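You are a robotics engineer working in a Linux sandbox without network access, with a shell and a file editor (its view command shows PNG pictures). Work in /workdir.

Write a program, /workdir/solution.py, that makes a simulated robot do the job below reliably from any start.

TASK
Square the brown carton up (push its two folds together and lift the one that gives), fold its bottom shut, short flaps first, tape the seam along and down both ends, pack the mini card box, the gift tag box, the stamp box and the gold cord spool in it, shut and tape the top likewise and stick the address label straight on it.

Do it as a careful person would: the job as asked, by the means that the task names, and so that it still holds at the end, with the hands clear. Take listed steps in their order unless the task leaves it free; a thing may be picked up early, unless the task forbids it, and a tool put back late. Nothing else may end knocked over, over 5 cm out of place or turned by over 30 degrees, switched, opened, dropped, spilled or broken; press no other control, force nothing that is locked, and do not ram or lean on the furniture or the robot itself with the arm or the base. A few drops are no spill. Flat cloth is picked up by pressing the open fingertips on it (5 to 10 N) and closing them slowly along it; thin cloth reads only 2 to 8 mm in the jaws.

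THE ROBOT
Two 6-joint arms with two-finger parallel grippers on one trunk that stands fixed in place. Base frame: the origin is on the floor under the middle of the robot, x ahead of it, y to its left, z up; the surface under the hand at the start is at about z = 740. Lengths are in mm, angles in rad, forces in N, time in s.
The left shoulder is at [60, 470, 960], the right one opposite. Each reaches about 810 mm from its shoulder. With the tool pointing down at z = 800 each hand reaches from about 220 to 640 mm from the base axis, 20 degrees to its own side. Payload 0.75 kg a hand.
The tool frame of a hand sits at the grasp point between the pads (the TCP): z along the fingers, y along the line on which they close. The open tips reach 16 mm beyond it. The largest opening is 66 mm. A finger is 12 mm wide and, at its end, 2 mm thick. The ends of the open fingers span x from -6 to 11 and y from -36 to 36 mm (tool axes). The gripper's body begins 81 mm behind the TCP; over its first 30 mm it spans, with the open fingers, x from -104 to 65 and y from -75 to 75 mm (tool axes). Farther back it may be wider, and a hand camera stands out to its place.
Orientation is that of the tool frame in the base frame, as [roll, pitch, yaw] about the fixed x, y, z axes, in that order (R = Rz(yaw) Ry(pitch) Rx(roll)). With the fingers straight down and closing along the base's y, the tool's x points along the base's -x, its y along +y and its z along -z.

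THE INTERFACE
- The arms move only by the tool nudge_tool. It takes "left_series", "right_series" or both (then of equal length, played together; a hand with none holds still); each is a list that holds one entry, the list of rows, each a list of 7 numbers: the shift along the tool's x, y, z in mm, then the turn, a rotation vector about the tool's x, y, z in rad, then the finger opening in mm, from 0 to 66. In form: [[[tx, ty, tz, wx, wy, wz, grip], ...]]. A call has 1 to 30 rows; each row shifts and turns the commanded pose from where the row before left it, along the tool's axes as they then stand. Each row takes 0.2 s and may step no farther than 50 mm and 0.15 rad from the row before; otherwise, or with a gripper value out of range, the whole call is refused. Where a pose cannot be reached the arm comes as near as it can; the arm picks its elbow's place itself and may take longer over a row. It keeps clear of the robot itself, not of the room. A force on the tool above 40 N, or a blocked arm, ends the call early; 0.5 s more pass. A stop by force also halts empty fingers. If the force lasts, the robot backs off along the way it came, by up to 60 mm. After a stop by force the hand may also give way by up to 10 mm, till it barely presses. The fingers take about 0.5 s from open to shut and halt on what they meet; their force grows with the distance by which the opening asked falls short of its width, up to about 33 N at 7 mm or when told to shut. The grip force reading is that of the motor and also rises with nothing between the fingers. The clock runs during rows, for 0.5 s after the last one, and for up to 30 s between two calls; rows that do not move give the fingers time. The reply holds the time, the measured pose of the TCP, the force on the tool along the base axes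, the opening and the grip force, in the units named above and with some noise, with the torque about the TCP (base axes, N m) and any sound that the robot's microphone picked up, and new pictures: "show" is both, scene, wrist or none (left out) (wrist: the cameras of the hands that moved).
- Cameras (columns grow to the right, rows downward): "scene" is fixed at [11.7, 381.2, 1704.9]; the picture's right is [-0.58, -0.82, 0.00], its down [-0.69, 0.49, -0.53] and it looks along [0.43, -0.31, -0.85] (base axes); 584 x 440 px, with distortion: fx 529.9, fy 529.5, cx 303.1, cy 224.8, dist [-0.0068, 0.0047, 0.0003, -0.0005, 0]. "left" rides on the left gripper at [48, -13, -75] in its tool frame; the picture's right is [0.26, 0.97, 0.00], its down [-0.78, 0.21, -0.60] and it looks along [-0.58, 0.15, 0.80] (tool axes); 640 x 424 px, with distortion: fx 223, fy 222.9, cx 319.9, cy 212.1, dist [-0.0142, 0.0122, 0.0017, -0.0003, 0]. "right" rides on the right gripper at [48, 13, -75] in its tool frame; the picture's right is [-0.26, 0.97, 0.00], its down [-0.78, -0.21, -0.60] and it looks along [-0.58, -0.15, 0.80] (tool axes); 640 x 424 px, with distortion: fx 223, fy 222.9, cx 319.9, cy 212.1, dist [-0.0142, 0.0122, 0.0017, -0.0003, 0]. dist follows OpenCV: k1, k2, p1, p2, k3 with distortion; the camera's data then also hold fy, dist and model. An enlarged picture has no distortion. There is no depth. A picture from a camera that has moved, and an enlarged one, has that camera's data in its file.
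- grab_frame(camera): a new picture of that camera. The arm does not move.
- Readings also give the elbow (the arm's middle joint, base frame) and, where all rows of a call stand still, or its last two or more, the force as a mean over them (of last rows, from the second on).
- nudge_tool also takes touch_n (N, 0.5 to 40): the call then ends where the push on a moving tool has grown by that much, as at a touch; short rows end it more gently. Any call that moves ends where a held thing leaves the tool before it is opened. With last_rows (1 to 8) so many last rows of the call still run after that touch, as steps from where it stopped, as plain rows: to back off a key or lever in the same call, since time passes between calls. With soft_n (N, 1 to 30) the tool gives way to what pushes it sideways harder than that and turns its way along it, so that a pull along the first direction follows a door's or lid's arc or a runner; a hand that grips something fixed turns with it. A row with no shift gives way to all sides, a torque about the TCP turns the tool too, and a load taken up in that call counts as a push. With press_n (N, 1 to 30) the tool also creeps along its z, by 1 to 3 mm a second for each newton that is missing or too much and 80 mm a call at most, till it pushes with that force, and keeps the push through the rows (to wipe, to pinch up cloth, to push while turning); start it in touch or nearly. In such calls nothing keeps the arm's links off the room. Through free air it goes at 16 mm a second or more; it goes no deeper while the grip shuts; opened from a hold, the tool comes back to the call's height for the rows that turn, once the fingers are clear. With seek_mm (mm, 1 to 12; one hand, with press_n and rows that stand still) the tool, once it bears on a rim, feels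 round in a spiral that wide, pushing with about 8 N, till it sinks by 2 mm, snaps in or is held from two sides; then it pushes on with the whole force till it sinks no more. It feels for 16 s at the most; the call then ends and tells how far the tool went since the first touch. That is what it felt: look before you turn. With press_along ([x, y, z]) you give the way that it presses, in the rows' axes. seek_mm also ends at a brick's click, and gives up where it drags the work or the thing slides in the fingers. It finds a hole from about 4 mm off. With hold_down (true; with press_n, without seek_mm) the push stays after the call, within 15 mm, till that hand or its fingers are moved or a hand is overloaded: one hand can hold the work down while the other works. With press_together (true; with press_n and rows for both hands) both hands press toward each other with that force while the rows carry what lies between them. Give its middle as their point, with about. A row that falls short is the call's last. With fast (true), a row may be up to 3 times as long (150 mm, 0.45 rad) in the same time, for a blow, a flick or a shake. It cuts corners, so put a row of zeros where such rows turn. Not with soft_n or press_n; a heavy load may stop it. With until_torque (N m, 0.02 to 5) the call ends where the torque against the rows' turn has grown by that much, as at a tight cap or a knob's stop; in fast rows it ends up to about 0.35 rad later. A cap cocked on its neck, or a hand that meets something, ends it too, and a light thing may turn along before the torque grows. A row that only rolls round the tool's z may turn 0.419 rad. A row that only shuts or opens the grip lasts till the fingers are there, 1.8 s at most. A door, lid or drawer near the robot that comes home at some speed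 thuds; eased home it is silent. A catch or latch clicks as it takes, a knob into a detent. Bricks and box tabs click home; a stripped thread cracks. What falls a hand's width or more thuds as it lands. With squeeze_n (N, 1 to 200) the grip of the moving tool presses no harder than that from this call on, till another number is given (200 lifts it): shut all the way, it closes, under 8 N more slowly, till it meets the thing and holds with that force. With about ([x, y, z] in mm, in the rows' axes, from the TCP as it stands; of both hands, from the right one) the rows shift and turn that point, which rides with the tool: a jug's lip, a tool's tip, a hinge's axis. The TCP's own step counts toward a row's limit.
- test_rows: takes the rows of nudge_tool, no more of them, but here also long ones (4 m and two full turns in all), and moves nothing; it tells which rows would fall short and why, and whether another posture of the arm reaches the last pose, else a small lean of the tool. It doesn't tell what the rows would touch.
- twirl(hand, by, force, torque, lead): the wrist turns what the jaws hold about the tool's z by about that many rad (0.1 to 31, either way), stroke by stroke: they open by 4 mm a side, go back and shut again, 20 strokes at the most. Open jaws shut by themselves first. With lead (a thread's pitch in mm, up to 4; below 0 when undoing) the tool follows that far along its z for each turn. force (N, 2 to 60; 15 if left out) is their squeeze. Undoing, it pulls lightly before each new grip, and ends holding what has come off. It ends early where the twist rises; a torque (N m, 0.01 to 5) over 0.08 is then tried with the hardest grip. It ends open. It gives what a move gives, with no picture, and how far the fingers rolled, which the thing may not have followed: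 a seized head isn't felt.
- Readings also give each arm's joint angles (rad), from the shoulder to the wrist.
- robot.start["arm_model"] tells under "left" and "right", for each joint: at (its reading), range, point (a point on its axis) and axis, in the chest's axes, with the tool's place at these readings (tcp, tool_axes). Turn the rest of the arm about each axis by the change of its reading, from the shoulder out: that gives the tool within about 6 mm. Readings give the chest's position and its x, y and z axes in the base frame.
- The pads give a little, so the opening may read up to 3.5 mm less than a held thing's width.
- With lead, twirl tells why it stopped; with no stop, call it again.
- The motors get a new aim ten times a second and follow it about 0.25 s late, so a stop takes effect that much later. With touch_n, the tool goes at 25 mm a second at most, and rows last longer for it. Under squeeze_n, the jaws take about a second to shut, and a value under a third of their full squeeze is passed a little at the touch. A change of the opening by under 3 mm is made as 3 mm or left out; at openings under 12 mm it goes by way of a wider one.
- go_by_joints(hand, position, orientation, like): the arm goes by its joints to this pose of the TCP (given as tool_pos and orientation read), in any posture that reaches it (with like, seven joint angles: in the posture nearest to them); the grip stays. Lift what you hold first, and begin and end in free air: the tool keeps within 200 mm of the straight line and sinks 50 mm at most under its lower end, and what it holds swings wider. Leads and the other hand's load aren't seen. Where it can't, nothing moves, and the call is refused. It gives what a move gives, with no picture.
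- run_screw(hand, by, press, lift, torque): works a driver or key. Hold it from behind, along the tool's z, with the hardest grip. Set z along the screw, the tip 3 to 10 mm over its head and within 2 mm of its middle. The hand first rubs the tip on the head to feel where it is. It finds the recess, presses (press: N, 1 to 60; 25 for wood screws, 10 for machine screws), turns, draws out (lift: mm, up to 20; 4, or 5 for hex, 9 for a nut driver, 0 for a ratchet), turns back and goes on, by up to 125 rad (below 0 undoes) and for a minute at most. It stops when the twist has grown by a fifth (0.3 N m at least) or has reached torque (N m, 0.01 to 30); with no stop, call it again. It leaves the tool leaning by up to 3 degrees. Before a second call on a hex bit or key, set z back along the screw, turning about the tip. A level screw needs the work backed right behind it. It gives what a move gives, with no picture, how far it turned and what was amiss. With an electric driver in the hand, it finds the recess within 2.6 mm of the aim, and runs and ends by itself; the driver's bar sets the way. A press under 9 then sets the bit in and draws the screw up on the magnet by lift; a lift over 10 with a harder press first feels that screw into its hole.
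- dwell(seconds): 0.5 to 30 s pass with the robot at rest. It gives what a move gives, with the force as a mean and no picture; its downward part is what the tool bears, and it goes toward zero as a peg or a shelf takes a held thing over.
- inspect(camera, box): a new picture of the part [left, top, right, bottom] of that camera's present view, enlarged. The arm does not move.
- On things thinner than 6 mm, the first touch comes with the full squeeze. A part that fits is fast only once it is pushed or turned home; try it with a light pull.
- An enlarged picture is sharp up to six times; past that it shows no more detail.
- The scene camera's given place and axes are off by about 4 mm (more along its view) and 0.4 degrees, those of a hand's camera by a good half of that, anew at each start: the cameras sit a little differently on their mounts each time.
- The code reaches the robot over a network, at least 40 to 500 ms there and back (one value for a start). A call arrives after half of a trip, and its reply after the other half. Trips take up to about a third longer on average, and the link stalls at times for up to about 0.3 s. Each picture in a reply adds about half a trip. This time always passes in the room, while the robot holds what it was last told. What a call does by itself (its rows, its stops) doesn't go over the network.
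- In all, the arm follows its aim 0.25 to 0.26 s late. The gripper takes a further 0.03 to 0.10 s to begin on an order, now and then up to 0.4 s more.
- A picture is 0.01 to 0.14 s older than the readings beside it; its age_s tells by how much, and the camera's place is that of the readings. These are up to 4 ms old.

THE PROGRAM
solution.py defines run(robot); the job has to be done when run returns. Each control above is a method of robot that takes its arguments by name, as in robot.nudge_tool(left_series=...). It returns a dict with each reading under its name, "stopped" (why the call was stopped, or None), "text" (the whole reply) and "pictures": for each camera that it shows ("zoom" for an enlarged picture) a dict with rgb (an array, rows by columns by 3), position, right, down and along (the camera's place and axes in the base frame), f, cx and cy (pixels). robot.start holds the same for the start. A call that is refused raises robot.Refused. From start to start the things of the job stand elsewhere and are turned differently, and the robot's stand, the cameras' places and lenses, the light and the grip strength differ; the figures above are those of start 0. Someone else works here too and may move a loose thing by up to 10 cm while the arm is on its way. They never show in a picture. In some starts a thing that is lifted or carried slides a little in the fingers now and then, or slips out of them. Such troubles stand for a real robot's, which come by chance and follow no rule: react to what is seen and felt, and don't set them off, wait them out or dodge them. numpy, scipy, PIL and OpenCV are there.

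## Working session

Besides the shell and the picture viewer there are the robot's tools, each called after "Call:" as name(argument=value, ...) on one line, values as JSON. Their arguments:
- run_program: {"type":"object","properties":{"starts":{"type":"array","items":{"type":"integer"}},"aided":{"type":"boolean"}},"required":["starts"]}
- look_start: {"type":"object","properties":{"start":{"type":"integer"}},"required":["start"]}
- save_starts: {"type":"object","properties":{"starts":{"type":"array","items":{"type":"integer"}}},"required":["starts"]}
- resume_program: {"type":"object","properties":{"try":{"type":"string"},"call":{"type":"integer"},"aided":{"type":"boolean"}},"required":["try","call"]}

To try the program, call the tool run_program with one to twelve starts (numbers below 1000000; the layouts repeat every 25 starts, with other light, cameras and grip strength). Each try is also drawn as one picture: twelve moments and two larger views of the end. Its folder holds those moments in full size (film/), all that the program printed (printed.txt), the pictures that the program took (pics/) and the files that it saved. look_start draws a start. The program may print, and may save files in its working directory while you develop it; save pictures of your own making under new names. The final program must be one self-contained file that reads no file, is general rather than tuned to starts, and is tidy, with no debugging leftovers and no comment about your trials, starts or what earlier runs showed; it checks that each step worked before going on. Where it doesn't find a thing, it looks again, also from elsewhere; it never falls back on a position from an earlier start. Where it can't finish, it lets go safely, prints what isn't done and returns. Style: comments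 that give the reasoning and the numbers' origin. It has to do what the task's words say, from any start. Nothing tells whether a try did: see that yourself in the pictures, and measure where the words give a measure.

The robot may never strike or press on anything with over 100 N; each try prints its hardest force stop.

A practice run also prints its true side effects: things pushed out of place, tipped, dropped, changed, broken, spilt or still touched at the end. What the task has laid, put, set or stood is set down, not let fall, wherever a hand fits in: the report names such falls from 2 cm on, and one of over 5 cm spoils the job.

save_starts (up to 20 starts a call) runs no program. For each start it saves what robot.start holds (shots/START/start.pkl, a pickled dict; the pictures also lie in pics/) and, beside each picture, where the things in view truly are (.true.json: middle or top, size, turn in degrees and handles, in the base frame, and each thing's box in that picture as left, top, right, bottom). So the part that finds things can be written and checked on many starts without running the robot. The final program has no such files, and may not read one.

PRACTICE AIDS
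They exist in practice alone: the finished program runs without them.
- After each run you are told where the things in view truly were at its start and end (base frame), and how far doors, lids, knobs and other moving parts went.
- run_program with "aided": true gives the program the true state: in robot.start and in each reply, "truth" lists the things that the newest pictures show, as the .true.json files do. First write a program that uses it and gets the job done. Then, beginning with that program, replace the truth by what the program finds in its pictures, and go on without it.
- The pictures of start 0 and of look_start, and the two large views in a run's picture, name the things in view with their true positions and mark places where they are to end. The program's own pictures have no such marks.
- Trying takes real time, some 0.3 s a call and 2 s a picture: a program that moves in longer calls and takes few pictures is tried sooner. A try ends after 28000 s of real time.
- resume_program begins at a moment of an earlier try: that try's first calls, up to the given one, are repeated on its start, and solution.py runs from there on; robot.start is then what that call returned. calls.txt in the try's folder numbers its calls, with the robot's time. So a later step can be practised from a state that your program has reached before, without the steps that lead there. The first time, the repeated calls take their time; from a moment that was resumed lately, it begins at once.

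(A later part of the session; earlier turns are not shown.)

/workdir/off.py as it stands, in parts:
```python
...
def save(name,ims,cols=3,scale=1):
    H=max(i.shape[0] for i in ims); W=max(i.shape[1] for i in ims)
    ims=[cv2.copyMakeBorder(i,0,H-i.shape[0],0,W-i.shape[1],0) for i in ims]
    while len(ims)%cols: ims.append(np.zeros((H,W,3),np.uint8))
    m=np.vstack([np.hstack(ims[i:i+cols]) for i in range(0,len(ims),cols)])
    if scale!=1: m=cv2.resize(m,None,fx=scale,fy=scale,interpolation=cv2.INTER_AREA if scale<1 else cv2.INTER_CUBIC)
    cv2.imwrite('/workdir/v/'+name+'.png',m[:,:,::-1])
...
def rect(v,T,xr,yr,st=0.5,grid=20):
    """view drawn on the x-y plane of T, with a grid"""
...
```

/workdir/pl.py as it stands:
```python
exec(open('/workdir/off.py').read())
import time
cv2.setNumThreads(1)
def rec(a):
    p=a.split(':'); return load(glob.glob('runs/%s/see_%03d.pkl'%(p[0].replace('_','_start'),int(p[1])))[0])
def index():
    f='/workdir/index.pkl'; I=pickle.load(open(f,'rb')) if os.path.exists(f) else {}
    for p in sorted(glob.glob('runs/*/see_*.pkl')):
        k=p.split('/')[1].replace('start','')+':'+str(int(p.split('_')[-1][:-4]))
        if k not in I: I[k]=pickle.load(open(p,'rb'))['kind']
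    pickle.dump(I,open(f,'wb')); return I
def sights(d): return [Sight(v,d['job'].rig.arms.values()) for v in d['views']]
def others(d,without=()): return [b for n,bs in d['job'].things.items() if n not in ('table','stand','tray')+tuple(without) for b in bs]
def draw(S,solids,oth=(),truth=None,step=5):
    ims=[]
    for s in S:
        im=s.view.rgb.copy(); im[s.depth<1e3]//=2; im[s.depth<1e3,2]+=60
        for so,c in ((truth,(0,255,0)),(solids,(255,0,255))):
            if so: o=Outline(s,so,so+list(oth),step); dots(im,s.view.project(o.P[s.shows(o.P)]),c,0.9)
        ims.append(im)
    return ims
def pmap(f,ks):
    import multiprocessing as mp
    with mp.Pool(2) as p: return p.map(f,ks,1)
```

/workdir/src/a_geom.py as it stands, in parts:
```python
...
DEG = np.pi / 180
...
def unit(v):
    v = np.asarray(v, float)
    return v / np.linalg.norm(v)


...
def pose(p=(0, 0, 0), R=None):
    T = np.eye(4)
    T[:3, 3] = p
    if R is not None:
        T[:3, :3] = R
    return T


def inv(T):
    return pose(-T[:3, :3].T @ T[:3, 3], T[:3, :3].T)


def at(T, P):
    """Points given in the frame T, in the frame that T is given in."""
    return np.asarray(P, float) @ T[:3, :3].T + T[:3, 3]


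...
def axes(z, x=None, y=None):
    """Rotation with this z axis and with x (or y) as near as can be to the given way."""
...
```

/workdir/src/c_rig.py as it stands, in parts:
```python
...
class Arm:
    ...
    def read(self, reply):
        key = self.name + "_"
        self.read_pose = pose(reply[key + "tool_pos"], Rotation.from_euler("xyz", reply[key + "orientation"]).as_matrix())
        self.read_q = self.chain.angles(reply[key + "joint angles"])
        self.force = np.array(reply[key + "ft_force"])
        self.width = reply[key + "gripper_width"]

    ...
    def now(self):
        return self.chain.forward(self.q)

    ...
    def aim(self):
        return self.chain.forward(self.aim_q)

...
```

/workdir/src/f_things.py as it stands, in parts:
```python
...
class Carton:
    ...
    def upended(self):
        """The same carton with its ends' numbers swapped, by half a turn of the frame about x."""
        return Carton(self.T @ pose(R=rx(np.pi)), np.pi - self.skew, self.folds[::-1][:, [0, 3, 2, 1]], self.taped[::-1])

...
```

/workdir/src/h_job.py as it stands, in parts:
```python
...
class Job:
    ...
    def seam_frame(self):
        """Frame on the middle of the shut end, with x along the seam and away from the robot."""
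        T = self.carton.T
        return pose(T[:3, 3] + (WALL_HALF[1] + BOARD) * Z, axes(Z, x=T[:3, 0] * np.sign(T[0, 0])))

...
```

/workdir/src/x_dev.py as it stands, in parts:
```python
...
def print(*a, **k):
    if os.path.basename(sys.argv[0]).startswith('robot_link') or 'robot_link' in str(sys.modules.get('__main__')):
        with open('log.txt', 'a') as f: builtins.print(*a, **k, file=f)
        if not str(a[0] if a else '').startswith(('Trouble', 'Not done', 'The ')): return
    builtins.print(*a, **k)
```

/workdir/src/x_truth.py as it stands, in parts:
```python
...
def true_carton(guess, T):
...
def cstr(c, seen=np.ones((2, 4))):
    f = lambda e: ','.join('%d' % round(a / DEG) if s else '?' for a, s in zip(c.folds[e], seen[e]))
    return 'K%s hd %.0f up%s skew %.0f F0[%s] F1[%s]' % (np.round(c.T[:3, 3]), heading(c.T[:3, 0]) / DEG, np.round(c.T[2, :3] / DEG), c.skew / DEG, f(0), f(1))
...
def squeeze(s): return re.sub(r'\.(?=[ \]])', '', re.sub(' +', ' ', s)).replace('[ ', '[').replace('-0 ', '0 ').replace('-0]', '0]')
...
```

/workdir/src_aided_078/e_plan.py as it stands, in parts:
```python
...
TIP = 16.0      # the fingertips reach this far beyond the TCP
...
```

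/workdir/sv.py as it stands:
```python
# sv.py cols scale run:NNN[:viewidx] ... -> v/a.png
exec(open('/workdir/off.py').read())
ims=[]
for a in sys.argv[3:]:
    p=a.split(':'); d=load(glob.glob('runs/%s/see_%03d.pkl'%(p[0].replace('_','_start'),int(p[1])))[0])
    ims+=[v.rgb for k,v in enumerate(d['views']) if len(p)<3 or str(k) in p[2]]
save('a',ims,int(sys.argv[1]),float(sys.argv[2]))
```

```bash
cd /workdir; cat > lq.sh <<'E'
# lq.sh run_start [from call] [to call] [width]
d=$(ls -d runs/$(echo $1 | sed 's/_/_start/')); awk -v a=${2:-0} -v b=${3:-9999} '/^== /{n=$2} n>=a && n<=b' $d/log.txt | grep -v 'pick \|  plan \|^  *#\|slide\|swing\| short \|^ *fit \|held gun\|^stopped' | awk '/unmoved/ && $(NF-4)+0>0.55 && /carton/ {next} {print}' | sed 's/  */ /g; s/F1\[[^]]*\]//; s/up\[[^]]*\]//; s/\[call \([0-9]*\)\] heard:/\1/' | cut -c1-${4:-130} | awk '/^ [0-9]+ /{printf "%s;", $0; next} {print}'
E
sh lq.sh 083_28
```

```text
== 0 survey 
 adjusted 20.94 20.59 [0.1 1.5]
 cal [140 139 143 141 138 144 135 143 132 144 142 136 140 132] 0.06
 adjusted 28.05 32.46 [-7. 1.5]
located [48] tray [514 345] 82
located [52] tape [663 -306] 11 label [400 -452] -4 e[1 4 -2]
located [56] mini [602 335] 84 e[-3 3 -2] gift [512 342] 79 e[-3 3 -2] stamp [431 401] 86 e[-4 2 -2] gold [419 306] 82 e[-2 1 -1]
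carton [61] K[481 0 747] hd -98  skew 2 F0[0,0,0,0] err 3
== 61 square_up 
 room [492. 79.] -97.73 0.72 -> [492. 79.] -97.73 0.72 1.44
 square 0.72 z[ 0.7 -0.1 -0.71] y[ 0.7 -0.1 0.71] (-105,0,-10,1)
 floor [-2.25 -2.23] [-3.68 0.01]
 down [ 24.45 -123.6 3.6 ]
 under [ 262.63 -103.73 1.54] [-5.4 -7.6 2.8]
carton [82] K[492 76 823] hd -98  skew 87 F0[1,-1,1,1] err 4
== 82 stand_up 
carton [96] K[440 74 870] hd -90  skew 87 F0[1,-1,0,0] err 5
== 96 flare 
 unmoved carton 0.79 [ 1. 0. -1.] 0.14
carton [110] K[393 0 870] hd -90  skew 86 F0[1,-1,0,-1] err 4
carton [126] K[405 2 870] hd -89  skew 85 F0[2,-22,0,-25] err 4
== 126 fold_short right True
 unmoved carton 0.84 [ 1. -1. -0.] 0.19
carton [147] K[408 6 871] hd -88  skew 88 F0[103,-21,0,-25] err 5
== 147 fold_short left True
 unmoved carton 0.81 [ 0. 1. -0.] 0.10
carton [168] K[407 12 869] hd -88  skew 90 F0[92,-22,90,-25] err 5
== 168 crease_long 
carton [182] K[423 -14 870] hd -35  skew 88 F0[92,-22,91,-25] err 4
 unmoved carton 0.80 [ 0. -0. -0.] 0.20
carton [204] K[419 -17 870] hd -35  skew 88 F0[91,52,90,54] err 5
== 204 seal 
located [208] tape [664 -305] 11 e[2 6 1]
carton [219] K[417 -18 868] hd -35  skew 87 F0[90,90,90,85] err 9
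 unmoved tape gun 0.85 [ 2. 1. -1.] 0.19
 roller [238] [149 7 35] axis [1 -57 -3] w22 err [-4 2 -4 -4 1 -3]
 roller [242] [145 1 -14] axis [1 -57 -1] w22 err [-4 2 -4 -4 2 -4]
 245 rip; 246 rip; 247 rip; roller [251] [110 4 16] axis [-1 -57 -1] w22 err [-4 1 -4 -4 2 -4]
 253 rip; 254 rip, rip; roller [259] [14 2 20] axis [0 -57 0] w22 err [-4 3 -5 -4 3 -4]
 266 rip; 267 rip, rip; roller [271] [-139 -4 1] axis [-1 -57 0] w22 err [-1 0 -3 -1 0 -3]
 277 rip; 279 rip; 281 snap; roller [283] [-209 -2 47] axis [0 -57 1] w25 err [-2 1 -5 -2 0 -4]
carton [296] K[419 -21 869] hd -34  skew 88 F0[90,90,89,85] err 7
 tape TTTTTTTTTTTTTTTTTTTT.
Trouble: the tape does not cover the seam and both ends.
 seek 0.66
carton [300] K[419 -21 870] hd -34  skew 88 F0[86,90,88,69] err 28 TRUE K[421 -25 871] hd -34 up[0 0 57] skew 88 F0[92,90,91,90] 
carton [305] K[419 -21 869] hd -34  skew 88 F0[84,90,88,69] err 27 TRUE K[421 -25 871] hd -34 up[0 0 57] skew 88 F0[92,90,91,90] 
== 305 seal 
located [309] tape [662 -264] 25 e[1 4 1]
 unmoved carton 0.54 [ 1. -0. 0.] 0.16
carton [321] K[419 -25 870] hd -34  skew 88 F0[90,89,89,87] err 5
 unmoved tape gun 0.84 [ 2. 3. -1.] 0.21
 roller [339] [146 5 27] axis [1 -57 -2] w22 err [-5 3 -4 -4 2 -4]
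 roller [343] [145 0 -15] axis [1 -57 -1] w22 err [-4 2 -4 -5 2 -3]
 347 rip; 348 rip; 349 rip; roller [353] [111 5 17] axis [-1 -57 -1] w22 err [-4 1 -4 -4 2 -3]
 356 rip; 357 rip, rip; roller [362] [12 3 21] axis [0 -57 0] w22 err [-5 2 -6 -4 2 -5]
 368 rip, rip; 369 rip, rip; roller [373] [-140 -3 1] axis [-1 -57 0] w22 err [0 -1 -4 -1 -1 -4]
 377 rip; 379 rip; 382 snap; roller [384] [-212 1 45] axis [0 -57 0] w25 err [-4 1 -5 -3 0 -4]
carton [397] K[420 -26 869] hd -33  skew 88 F0[90,89,89,87] err 5
 tape TTTTTTTTTTTTTTTTTTTTT
== 397 roll 
 unmoved carton 0.74 [ 0. -0. -1.] 0.24
carton [410] K[499 -13 823] hd -90  skew 92 F0[0,2,0,2] err 5
== 410 stand_up 
carton [424] K[440 -18 792] hd -90  skew 92 F0[0,1,0,2] err 4
== 424 flare 
 unmoved carton 0.68 [ 0. 1. -0.] 0.14
carton [438] K[392 52 792] hd -90  skew 92 F0[0,1,0,1] err 4
carton [455] K[403 48 792] hd -92  skew 92 F0[0,-21,0,-24] err 4
== 455 pack mini card box
located [459] mini [602 335] 84 e[-3 3 -2]
 pack mini card box 1.17 (0,-14,0,14)
 unmoved mini card box 0.89 [-0. -0. -1.] 0.00
== 482 pack gift tag box
located [486] gift [512 341] 79 e[-3 2 -1]
 pack gift tag box 1.97 (0,-14,0,14)
 unmoved gift tag box 0.87 [-0. 0. -1.] 0.08
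== 510 pack stamp box
located [514] stamp [431 400] 86 e[-4 1 -2]
 pack stamp box 0.86 (0,0,8,14)
 unmoved stamp box 0.87 [-1. 0. -2.] 0.18
== 537 pack gold cord spool
located [541] gold [417 306] 82 e[-4 1 -1]
 pack gold cord spool 2.27 (30,0,8,10)
 unmoved gold cord spool 0.90 [ 1. -0. -1.] 0.04
== 564 fold_short right True
carton [585] K[402 49 791] hd -93  skew 92 F0[94,-21,0,-25] err 4
== 585 fold_short left False
 unmoved carton 0.75 [ 1. -0. -0.] 0.16
carton [603] K[402 51 791] hd -93  skew 92 F0[93,-20,53,-24] err 4
== 603 crease_long 
carton [617] K[421 -9 791] hd -36  skew 92 F0[94,-21,53,-24] err 4
 unmoved carton 0.78 [ 0. -0. 0.] 0.08
carton [636] K[421 -7 790] hd -36  skew 92 F0[93,52,88,54] err 5
== 636 seal 
located [640] tape [645 -224] 39 e[1 5 1]
carton [653] K[422 -9 791] hd -36  skew 93 F0[89,91,89,89] err 7
Trouble: the right hand has no room to take up the tape gun.
 seek 0.70
carton [660] K[416 -2 792] hd -37  skew 93 F0[80,90,89,54] err 52 TRUE K[418 -4 792] hd -37 up[0 0 57] skew 92 F0[93,53,89,53] 
carton [667] K[417 -2 791] hd -37  skew 92 F0[84,74,88,53] err 32 TRUE K[418 -4 792] hd -37 up[0 0 57] skew 92 F0[93,53,89,53] 
== 667 seal 
located [671] tape [645 -224] 39 e[0 6 1]
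 unmoved carton 0.68 [ 0. 1. -0.] 0.38
carton [683] K[416 -2 791] hd -37  skew 93 F0[88,92,90,90] err 8
 unmoved tape gun 0.83 [ 2. 2. -0.] 0.34
Trouble: the right hand has no room to take up the tape gun.
 seek 0.54
 seek 0.54
carton [693] K[415 4 792] hd -37  skew 93 F0[89,90,90,91] err 53 TRUE K[415 2 792] hd -38 up[0 0 57] skew 92 F0[93,53,89,53] 
carton [700] K[413 5 790] hd -38  skew 92 F0[83,71,87,81] err 41 TRUE K[415 2 792] hd -38 up[0 0 57] skew 92 F0[93,53,89,53] 
== 700 seal 
located [704] tape [645 -224] 39 e[0 6 1]
 unmoved carton 0.45 [-0. -0. 0.] 0.46
carton [716] K[413 5 791] hd -37  skew 93 F0[88,91,90,90] err 8
 unmoved tape gun 0.83 [ 1. 2. -1.] 0.26
 roller [733] [148 9 32] axis [1 -57 -4] w22 err [-4 2 -4 -4 2 -4]
 roller [737] [145 3 -14] axis [0 -57 -1] w22 err [-4 2 -4 -3 3 -4]
 742 rip; 744 rip; roller [748] [109 10 16] axis [-2 -57 -3] w22 err [-4 2 -4 -4 2 -4]
 751 rip; 752 rip; roller [757] [19 13 9] axis [-1 -57 -3] w22 err [-4 2 -4 -3 2 -4]
 765 rip; 766 snap, rip; roller [769] [-138 10 11] axis [2 -57 -3] w22 err [0 1 -4 -1 0 -4]
 770 rip; 776 snap, rip;Trouble: the tape did not run off in one piece.
 seek 0.40
 seek 0.40
carton [782] K[413 5 791] hd -37  skew 93 F0[88,91,90,90] err 149 TRUE K[310 109 792] hd -38 up[0 0 57] skew 92 F0[93,90,90,90] 
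 783 snap; seek 0.67
carton [798] K[308 112 790] hd -37  skew 92 F0[82,90,90,91] err 15 TRUE K[309 110 792] hd -38 up[0 0 57] skew 92 F0[93,90,90,90] 
carton [803] K[308 111 789] hd -38  skew 92 F0[82,90,86,89] err 14 TRUE K[309 110 792] hd -38 up[0 0 57] skew 92 F0[93,90,90,90] 
== 803 seal 
located [807] tape [646 -225] 39 e[1 5 1]
carton [818] K[311 109 789] hd -37  skew 92 F0[90,86,89,94] err 10
Trouble: the right hand has no room to take up the tape gun.
 seek 0.72
carton [825] K[312 111 791] hd -38  skew 92 F0[89,92,86,90] err 7
carton [832] K[312 110 790] hd -38  skew 92 F0[82,91,84,90] err 14 TRUE K[314 108 792] hd -38 up[0 0 57] skew 92 F0[93,90,90,90] 
== 832 seal 
located [836] tape [645 -225] 40 e[1 5 0]
carton [847] K[312 110 790] hd -38  skew 92 F0[90,87,88,96] err 11 TRUE K[314 108 792] hd -38 up[0 0 57] skew 92 F0[93,90,90,90] 
Trouble: the right hand has no room to take up the tape gun.
 seek 0.70
carton [854] K[313 112 790] hd -38  skew 92 F0[88,91,85,90] err 8
carton [861] K[314 111 790] hd -38  skew 92 F0[82,91,86,90] err 14 TRUE K[315 109 792] hd -38 up[0 0 57] skew 92 F0[93,90,90,90] 
== 861 seal 
Not done: shut and tape the top, stick the label on.
```

```bash
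cd /workdir; sed -i 's|\$(NF-4)+0>0.55|$3+0>0.55|' lq.sh; sh lq.sh 083_45 | grep -v '^located\|^ pack\|unmoved [mgs]'; grep 'held gun\|pick take' runs/083_start28/log.txt | tr -s ' ' | sed 's/held gun//' | tr '\n' ';'
```

```text
== 0 survey 
 adjusted 18.11 46.15 [-2.2 -0.3]
 cal [125 103 141 133 111 141 119 141 125 107 133 121 126 88] 0.06
 adjusted 21.16 62.45 [-1.6 -0.2]
carton [61] K[429 -52 747] hd -90  skew 2 F0[0,0,0,0] err 4
== 61 square_up 
 room [430. 28.] -90.49 13.48 -> [500. 36.] -98.00 1.58 2.31
carton [73] K[492 -43 747] hd -98  skew 3 F0[0,0,0,0] err 5
 square 0.74 z[ 0.7 -0.09 -0.71] y[ 0.7 -0.09 0.71] (-105,7,-10,1)
 floor [-1.15 0.99] [-2.3 -1.54]
 down [ 22.77 -123.55 3.8 ]
 under [ 263.45 -103.24 0.38] [-6.2 -8.2 4.7]
carton [94] K[504 35 824] hd -98  skew 87 F0[2,-1,1,0] err 4
== 94 stand_up 
carton [108] K[438 35 873] hd -90  skew 86 F0[1,-2,1,1] err 4
== 108 flare 
carton [122] K[392 0 872] hd -90  skew 85 F0[1,-2,1,0] err 4
carton [138] K[400 -1 872] hd -90  skew 84 F0[1,-23,1,-25] err 4
== 138 fold_short right True
carton [159] K[402 2 873] hd -91  skew 88 F0[100,-22,1,-25] err 4
== 159 fold_short left True
carton [180] K[400 8 872] hd -90  skew 91 F0[92,-22,90,-25] err 4
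== 180 crease_long 
carton [194] K[420 -15 872] hd -34  skew 88 F0[92,-21,90,-25] err 4
carton [216] K[415 -18 872] hd -35  skew 88 F0[92,53,86,54] err 8
== 216 seal 
carton [233] K[414 -19 871] hd -35  skew 88 F0[90,90,87,90] err 6
 unmoved tape gun 0.87 [ 3. -1. 0.] 0.12
 roller [252] [149 10 34] axis [1 -57 -3] w22 err [-1 -2 -3 0 -2 -3]
 roller [256] [145 1 -14] axis [0 -57 -1] w22 err [-1 -3 -3 -1 -3 -2]
 259 rip; 261 rip; roller [265] [107 3 17] axis [-1 -57 0] w22 err [-1 -2 -3 -1 -2 -2]
 267 rip; 268 rip, rip; roller [273] [12 1 21] axis [0 -57 0] w22 err [0 -2 -2 -1 -1 -2]
 279 rip, rip; 280 rip, rip; roller [284] [-141 -5 -3] axis [-1 -57 -1] w22 err [2 -3 -2 1 -4 -1]
 287 rip; 289 rip; 290 rip; 293 snap; roller [295] [-190 11 52] axis [0 -57 -2] w24 err [0 2 -1 -3 -2 -2]
carton [308] K[416 -25 871] hd -33  skew 88 F0[90,89,87,90] err 6
 tape TTTTTTTTTTTTTTTTTT---
== 308 roll 
carton [321] K[500 -10 824] hd -89  skew 92 F0[0,2,1,1] err 4
== 321 stand_up 
carton [336] K[441 -15 793] hd -90  skew 93 F0[1,0,-1,2] err 4
== 336 flare 
carton [350] K[388 43 794] hd -90  skew 92 F0[0,0,0,1] err 4
carton [367] K[399 41 793] hd -92  skew 93 F0[1,-22,0,-24] err 4
== 367 pack mini card box
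== 392 pack gift tag box
== 418 pack stamp box
== 445 pack gold cord spool
== 472 fold_short right True
carton [493] K[397 41 792] hd -92  skew 93 F0[93,-22,0,-24] err 4
== 493 fold_short left False
carton [511] K[397 42 793] hd -93  skew 92 F0[93,-22,53,-25] err 4
== 511 crease_long 
carton [525] K[424 -12 793] hd -36  skew 92 F0[94,-21,53,-25] err 4
 [call 531] stopped in row 9 (right hand): the force on the tool passed its limit at 40 N (the readings are from after the stop); 
Trouble: an arm met something that it should not have.
 seek 0.81
carton [539] K[409 48 793] hd -14  skew 92 F0[95,-21,63,2] err 5
carton [544] K[409 49 793] hd -14  skew 92 F0[95,-21,64,3] err 5
== 544 crease_long 
carton [558] K[420 -5 793] hd -35  skew 92 F0[94,-20,63,2] err 4
carton [577] K[419 -4 792] hd -35  skew 92 F0[95,52,88,54] err 4
== 577 seal 
carton [594] K[419 -4 792] hd -35  skew 92 F0[91,90,87,91] err 6
 unmoved tape gun 0.86 [ 3. 1. -0.] 0.15
 roller [613] [148 9 34] axis [1 -57 -3] w22 err [-2 -3 -2 -1 -2 -2]
 roller [617] [146 3 -13] axis [0 -57 -1] w22 err [-1 -3 -2 -1 -2 -2]
 621 rip; 622 rip; 623 rip; roller [627] [109 8 16] axis [-1 -57 -2] w22 err [-1 -3 -3 0 -2 -2]
 630 rip; 631 rip; 632 rip; roller [636] [16 9 15] axis [0 -57 -2] w22 err [-1 -2 -1 0 -1 0]
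 640 rip; 641 rip; 642 snap, rip; roller [645] [-141 25 13] axis [6 -57 -5] w22 err [2 -2 -1 2 -3 -1]
 646 rip;Trouble: the tape did not run off in one piece.
 654 snap; seek 0.49
 seek 0.49
carton [658] K[307 97 792] hd -28  skew 92 F0[84,89,77,90] err 18 TRUE K[308 99 792] hd -28 up[0 0 57] skew 92 F0[94,90,90,90] 
carton [670] K[307 96 792] hd -28  skew 92 F0[80,90,68,90] err 30 TRUE K[308 99 792] hd -28 up[0 0 57] skew 92 F0[94,90,90,90] 
== 670 seal 
carton [682] K[306 96 793] hd -27  skew 93 F0[90,86,88,92] err 7
 unmoved tape gun 0.86 [ 2. -1. -0.] 0.13
 roller [700] [147 10 35] axis [1 -57 -3] w22 err [-1 -2 -1 0 -2 -1]
 roller [704] [147 2 -13] axis [0 -57 -1] w22 err [-1 -3 -1 -1 -2 -1]
 708 rip; 709 rip; 710 rip; 711 rip; roller [714] [109 8 15] axis [-2 -57 -2] w22 err [-2 -2 -2 0 -2 -1]
 718 rip, rip; 720 snap; roller [723] [9 4 15] axis [0 -57 -2] w22 err [-2 -2 -1 0 -2 -1]
 728 rip; 729 rip, rip; roller [733] [-141 -1 5] axis [0 -57 -1] w22 err [2 -2 -1 1 -4 -2]
 734 rip;Trouble: the tape did not run off in one piece.
 741 rip; 742 snap; seek 0.42
 seek 0.42
carton [746] K[306 96 793] hd -27  skew 93 F0[90,86,88,92] err 34 TRUE K[319 107 792] hd -20 up[0 0 57] skew 92 F0[94,90,90,90] 
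carton [759] K[317 104 792] hd -20  skew 92 F0[85,78,86,89] err 18 TRUE K[319 107 792] hd -21 up[0 0 57] skew 92 F0[94,90,90,90] 
== 759 seal 
carton [773] K[318 103 793] hd -21  skew 93 F0[89,87,88,90] err 9
 unmoved tape gun 0.86 [ 3. -0. 0.] 0.16
 roller [791] [149 12 35] axis [1 -57 -4] w22 err [-2 -2 -2 -1 -2 -2]
 roller [795] [143 2 -11] axis [0 -57 -1] w22 err [-3 -3 -2 -1 -2 -1]
 798 rip; 800 rip; roller [804] [106 9 17] axis [-1 -57 -2] w22 err [-2 -2 -2 -1 -1 -1]
 809 rip; 811 rip; roller [815] [10 9 17] axis [0 -57 -3] w22 err [-1 -2 -2 -1 -2 -1]
 822 snap, rip, rip; 823 rip, rip;Trouble: the tape did not run off in one piece.
 825 snap; seek 0.34
 seek 0.34
carton [829] K[318 103 793] hd -21  skew 93 F0[89,87,88,90] err 30 TRUE K[303 122 792] hd -18 up[0 0 57] skew 92 F0[93,90,90,90] 
carton [842] K[300 119 792] hd -18  skew 92 F0[87,76,86,73] err 25 TRUE K[303 122 792] hd -18 up[0 0 57] skew 92 F0[93,90,90,90] 
== 842 seal 
 unmoved carton 0.55 [ 0. -1. 0.] 0.49
Trouble: the long flaps do not shut.
 seek 0.61
carton [864] K[301 113 793] hd -17  skew 93 F0[87,82,85,72] err 28 TRUE K[304 116 792] hd -17 up[0 0 57] skew 92 F0[93,90,90,90] 
carton [869] K[302 114 793] hd -17  skew 92 F0[87,80,84,72] err 28 TRUE K[304 116 792] hd -17 up[0 0 57] skew 92 F0[93,90,90,90] 
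== 869 seal 
Trouble: the long flaps do not shut.
 seek 0.58
carton [888] K[301 108 793] hd -16  skew 92 F0[88,82,86,72] err 27 TRUE K[303 110 792] hd -16 up[0 0 57] skew 92 F0[93,90,90,90] 
carton [893] K[301 108 791] hd -16  skew 92 F0[86,76,85,72] err 27 TRUE K[303 110 792] hd -16 up[0 0 57] skew 92 F0[93,90,90,90] 
== 893 seal 
Not done: shut and tape the top, stick the label on.
 pick take up the tape gun right 2.95 (0,9,45,-15); pick take up the tape gun right 2.88 (0,9,45,-15);  0.84 [-3.1 -0.8 -1.7 -1.1 2. -1.2];  0.80 [ 0.2 -0.3 -0.1 -0.5 -0.4 -0.1];  0.82 [6.2 0.5 0. 1.1 1. 2.1];  0.88 [-0.5 0.4 -2.1 0.1 -0.2 -2.3];  0.86 [ 0. 0.6 1.3 0.2 -0.5 1.6];  0.83 [ 2.4 -0.9 -1. 0.1 -0.9 -13. ]; pick take up the tape gun right 3.39 (0,9,45,-30); pick take up the tape gun right 3.32 (0,8,45,-30);  0.79 [-0.6 -0.9 -0.3 -1. 1.2 -1.3];  0.75 [ 0.7 -0. -0.2 -0.3 -0.2 0.1];  0.83 [5.6 0.1 0.6 1. 1.5 1.9];  0.87 [ 1.7 0.4 -1.7 -0. -0.2 -2.6];  0.86 [-1.2 1. 0.9 0.1 -0.5 1.7];  0.79 [ 1.8 -1.9 -1.5 0.1 -0.5 -13.3]; pick take hold of the carton left 1.41 (25,42,15,1); pick take hold of the carton right 0.57 (35,42,0,1); pick take up the tape gun right 4.04 (0,8,45,-30); pick take up the tape gun right 4.55 (0,8,60,-30); pick take up the tape gun right 4.95 (0,8,60,-30);  0.86 [ 0.1 -0.9 0. -1.7 3. -0.9];  0.84 [-0.5 -0.1 -0.4 -0.2 0. -0. ];  0.82 [7.5 0.3 1.3 1.2 3. 1.7];  0.89 [12. 0.4 -0.7 0.6 3.3 -1. ];  0.86 [ 4. 1. 0.2 -0.3 1.8 0.4];
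```

```bash
cd /workdir; python3 sv.py 3 0.75 083_45:627 083_45:636 083_45:645; cat > q4.py <<'E'
exec(open('/workdir/pl.py').read())
for a in sys.argv[1:]:
    d=rec(a); j=d['job']; t,seen,_=true_carton(j.carton,d['truth']); S=j.seam_frame()
    o=a+' '+cstr(t,seen).split(' F1')[0]
    for h,arm in j.rig.arms.items(): o+=' |%s tip%s d%s F%s q%s'%(h[0],np.round(at(inv(S)@arm.now,TIP*Z)),np.round((arm.now[:3,3]-arm.aim[:3,3])@S[:3,:3]),np.round(arm.force@S[:3,:3]),np.round(arm.q/DEG))
    print(squeeze(o))
E
python3 q4.py 083_45:{265,273,284,617,627,636,645} 083_28:{737,748,757,769}
```

```text
083_45:265 K[416 -18 871] hd -35 up[0 0 57] skew 88 F0[92,90,90,90] |l tip[-42 0 2] d[10 -8 40] F[-5 1 23] q[-62 21 94 32 33 -49] |r tip[168 15 194] d[-1 1 -3] F[7 11 -6] q[27 16 93 -62 -31 67]
083_45:273 K[417 -16 871] hd -35 up[0 0 57] skew 88 F0[92,90,90,90] |l tip[-71 70 55] d[0 0 0] F[9 -4 -2] q[-55 8 102 23 34 -34] |r tip[51 15 203] d[-1 1 -2] F[2 1 -10] q[42 8 102 -37 -21 36]
083_45:284 K[416 -17 871] hd -35 up[0 0 57] skew 88 F0[92,90,90,90] |l tip[27 55 -2] d[4 -5 31] F[4 2 18] q[-34 49 49 -48 76 -24] |r tip[-287 12 114] d[1 -1 4] F[4 -5 -2] q[91 29 91 59 -47 -109]
083_45:617 K[421 -2 792] hd -35 up[0 0 57] skew 92 F0[94,90,90,90] |l tip[-42 4 3] d[13 -4 36] F[-11 3 26] q[-60 27 101 48 22 -66] |r tip[231 13 150] d[-1 0 8] F[1 1 0] q[21 34 91 -49 -45 55]
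083_45:627 K[421 -2 792] hd -35 up[0 0 57] skew 92 F0[94,90,90,90] |l tip[-42 4 3] d[13 -4 36] F[-10 3 27] q[-60 27 101 48 22 -66] |r tip[169 14 195] d[-1 1 -3] F[6 11 -8] q[29 24 98 -44 -38 46]
083_45:636 K[328 62 792] hd -39 up[0 0 57] skew 92 F0[94,90,90,90] |l tip[-72 74 55] d[0 0 -1] F[9 -3 -3] q[-52 13 112 34 20 -46] |r tip[51 14 207] d[-2 1 1] F[2 3 -11] q[44 17 106 -22 -30 19]
083_45:645 K[308 99 792] hd -28 up[0 0 57] skew 92 F0[94,90,90,90] |l tip[20 58 -29] d[1 -1 3] F[-3 0 2] q[-32 55 57 -49 69 -44] |r tip[-297 15 133] d[-2 2 18] F[7 -8 3] q[92 40 84 60 -52 -107]
083_28:737 K[415 2 792] hd -38 up[0 0 57] skew 92 F0[93,90,90,90] |l tip[-41 1 2] d[14 -6 37] F[-8 3 28] q[-58 26 102 45 19 -59] |r tip[231 16 149] d[-1 0 6] F[0 2 -1] q[24 30 98 -44 -43 50]
083_28:748 K[415 2 792] hd -38 up[0 0 57] skew 92 F0[93,90,90,90] |l tip[-41 1 2] d[14 -6 37] F[-7 3 28] q[-58 26 102 45 19 -59] |r tip[169 16 197] d[0 0 -2] F[6 12 -8] q[32 20 103 -36 -35 39]
083_28:757 K[339 65 792] hd -41 up[0 0 57] skew 92 F0[93,90,90,90] |l tip[-68 69 54] d[2 -1 -1] F[9 -3 -3] q[-50 13 111 26 18 -33] |r tip[54 18 208] d[2 1 0] F[2 1 -11] q[47 14 107 -11 -26 10]
083_28:769 K[310 110 792] hd -38 up[0 0 57] skew 92 F0[93,90,90,90] |l tip[21 58 -27] d[2 -1 5] F[1 0 3] q[-31 58 50 -48 75 -44] |r tip[-302 19 136] d[0 1 19] F[9 -9 3] q[95 45 71 72 -54 -120]
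```

View /workdir/v/a.png

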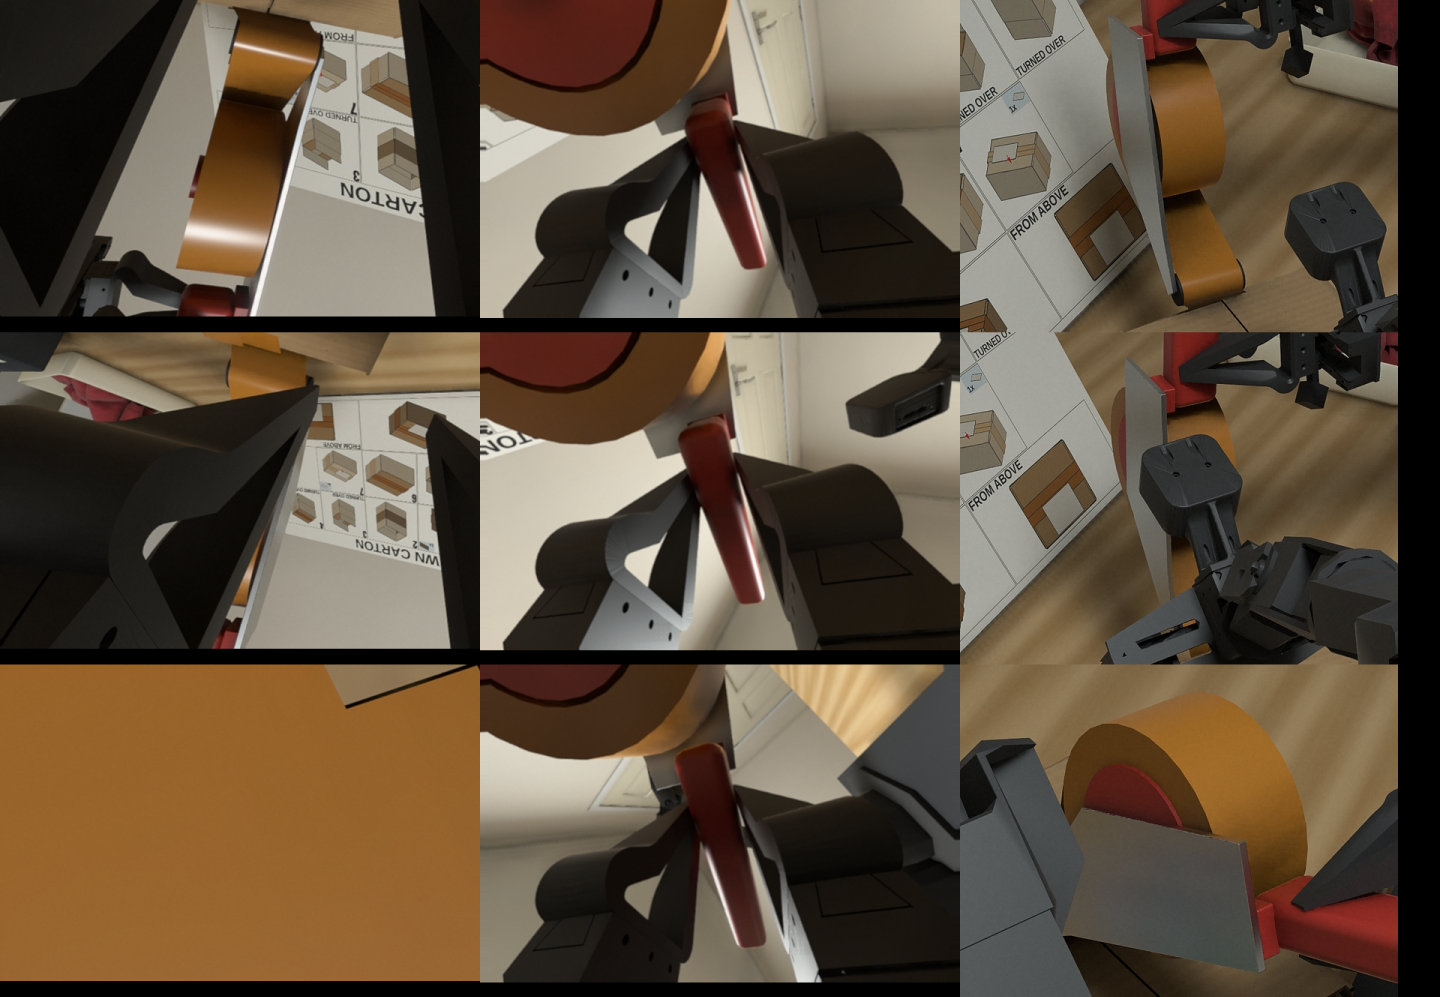

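```bash
cd /workdir; cat > q5.py <<'E'
exec(open('/workdir/pl.py').read())
ims=[]
for a in sys.argv[1:]:
    d=rec(a); j=d['job']; t=true_carton(j.carton,d['truth'])[0] if d['truth'] else j.carton
    if t.T[2,2]<-.7: t=t.upended()
    j.carton=t; S=j.seam_frame()
    for sg in (1,-1):
        W=S@pose([sg*114,0,0],axes(sg*X,y=Z))
        v=max(d['views'],key=lambda v:unit(v.eye-W[:3,3])@W[:3,2]); print(a,sg,v.name,unit(v.eye-W[:3,3])@W[:3,2])
        ims.append(rect(v,W,(-60,60),(-100,20),0.4))
save('a',ims,4,1)
E
python3 q5.py 083_28:296 083_28:397 083_45:308
```

```text
083_28:296 1 scene 0.36161964186686424
083_28:296 -1 left 0.3763324691352726
083_28:397 1 scene 0.3509902774776317
083_28:397 -1 left 0.36710504026651497
083_45:308 1 right 0.21131173376052373
083_45:308 -1 scene 0.6015046670699931
```

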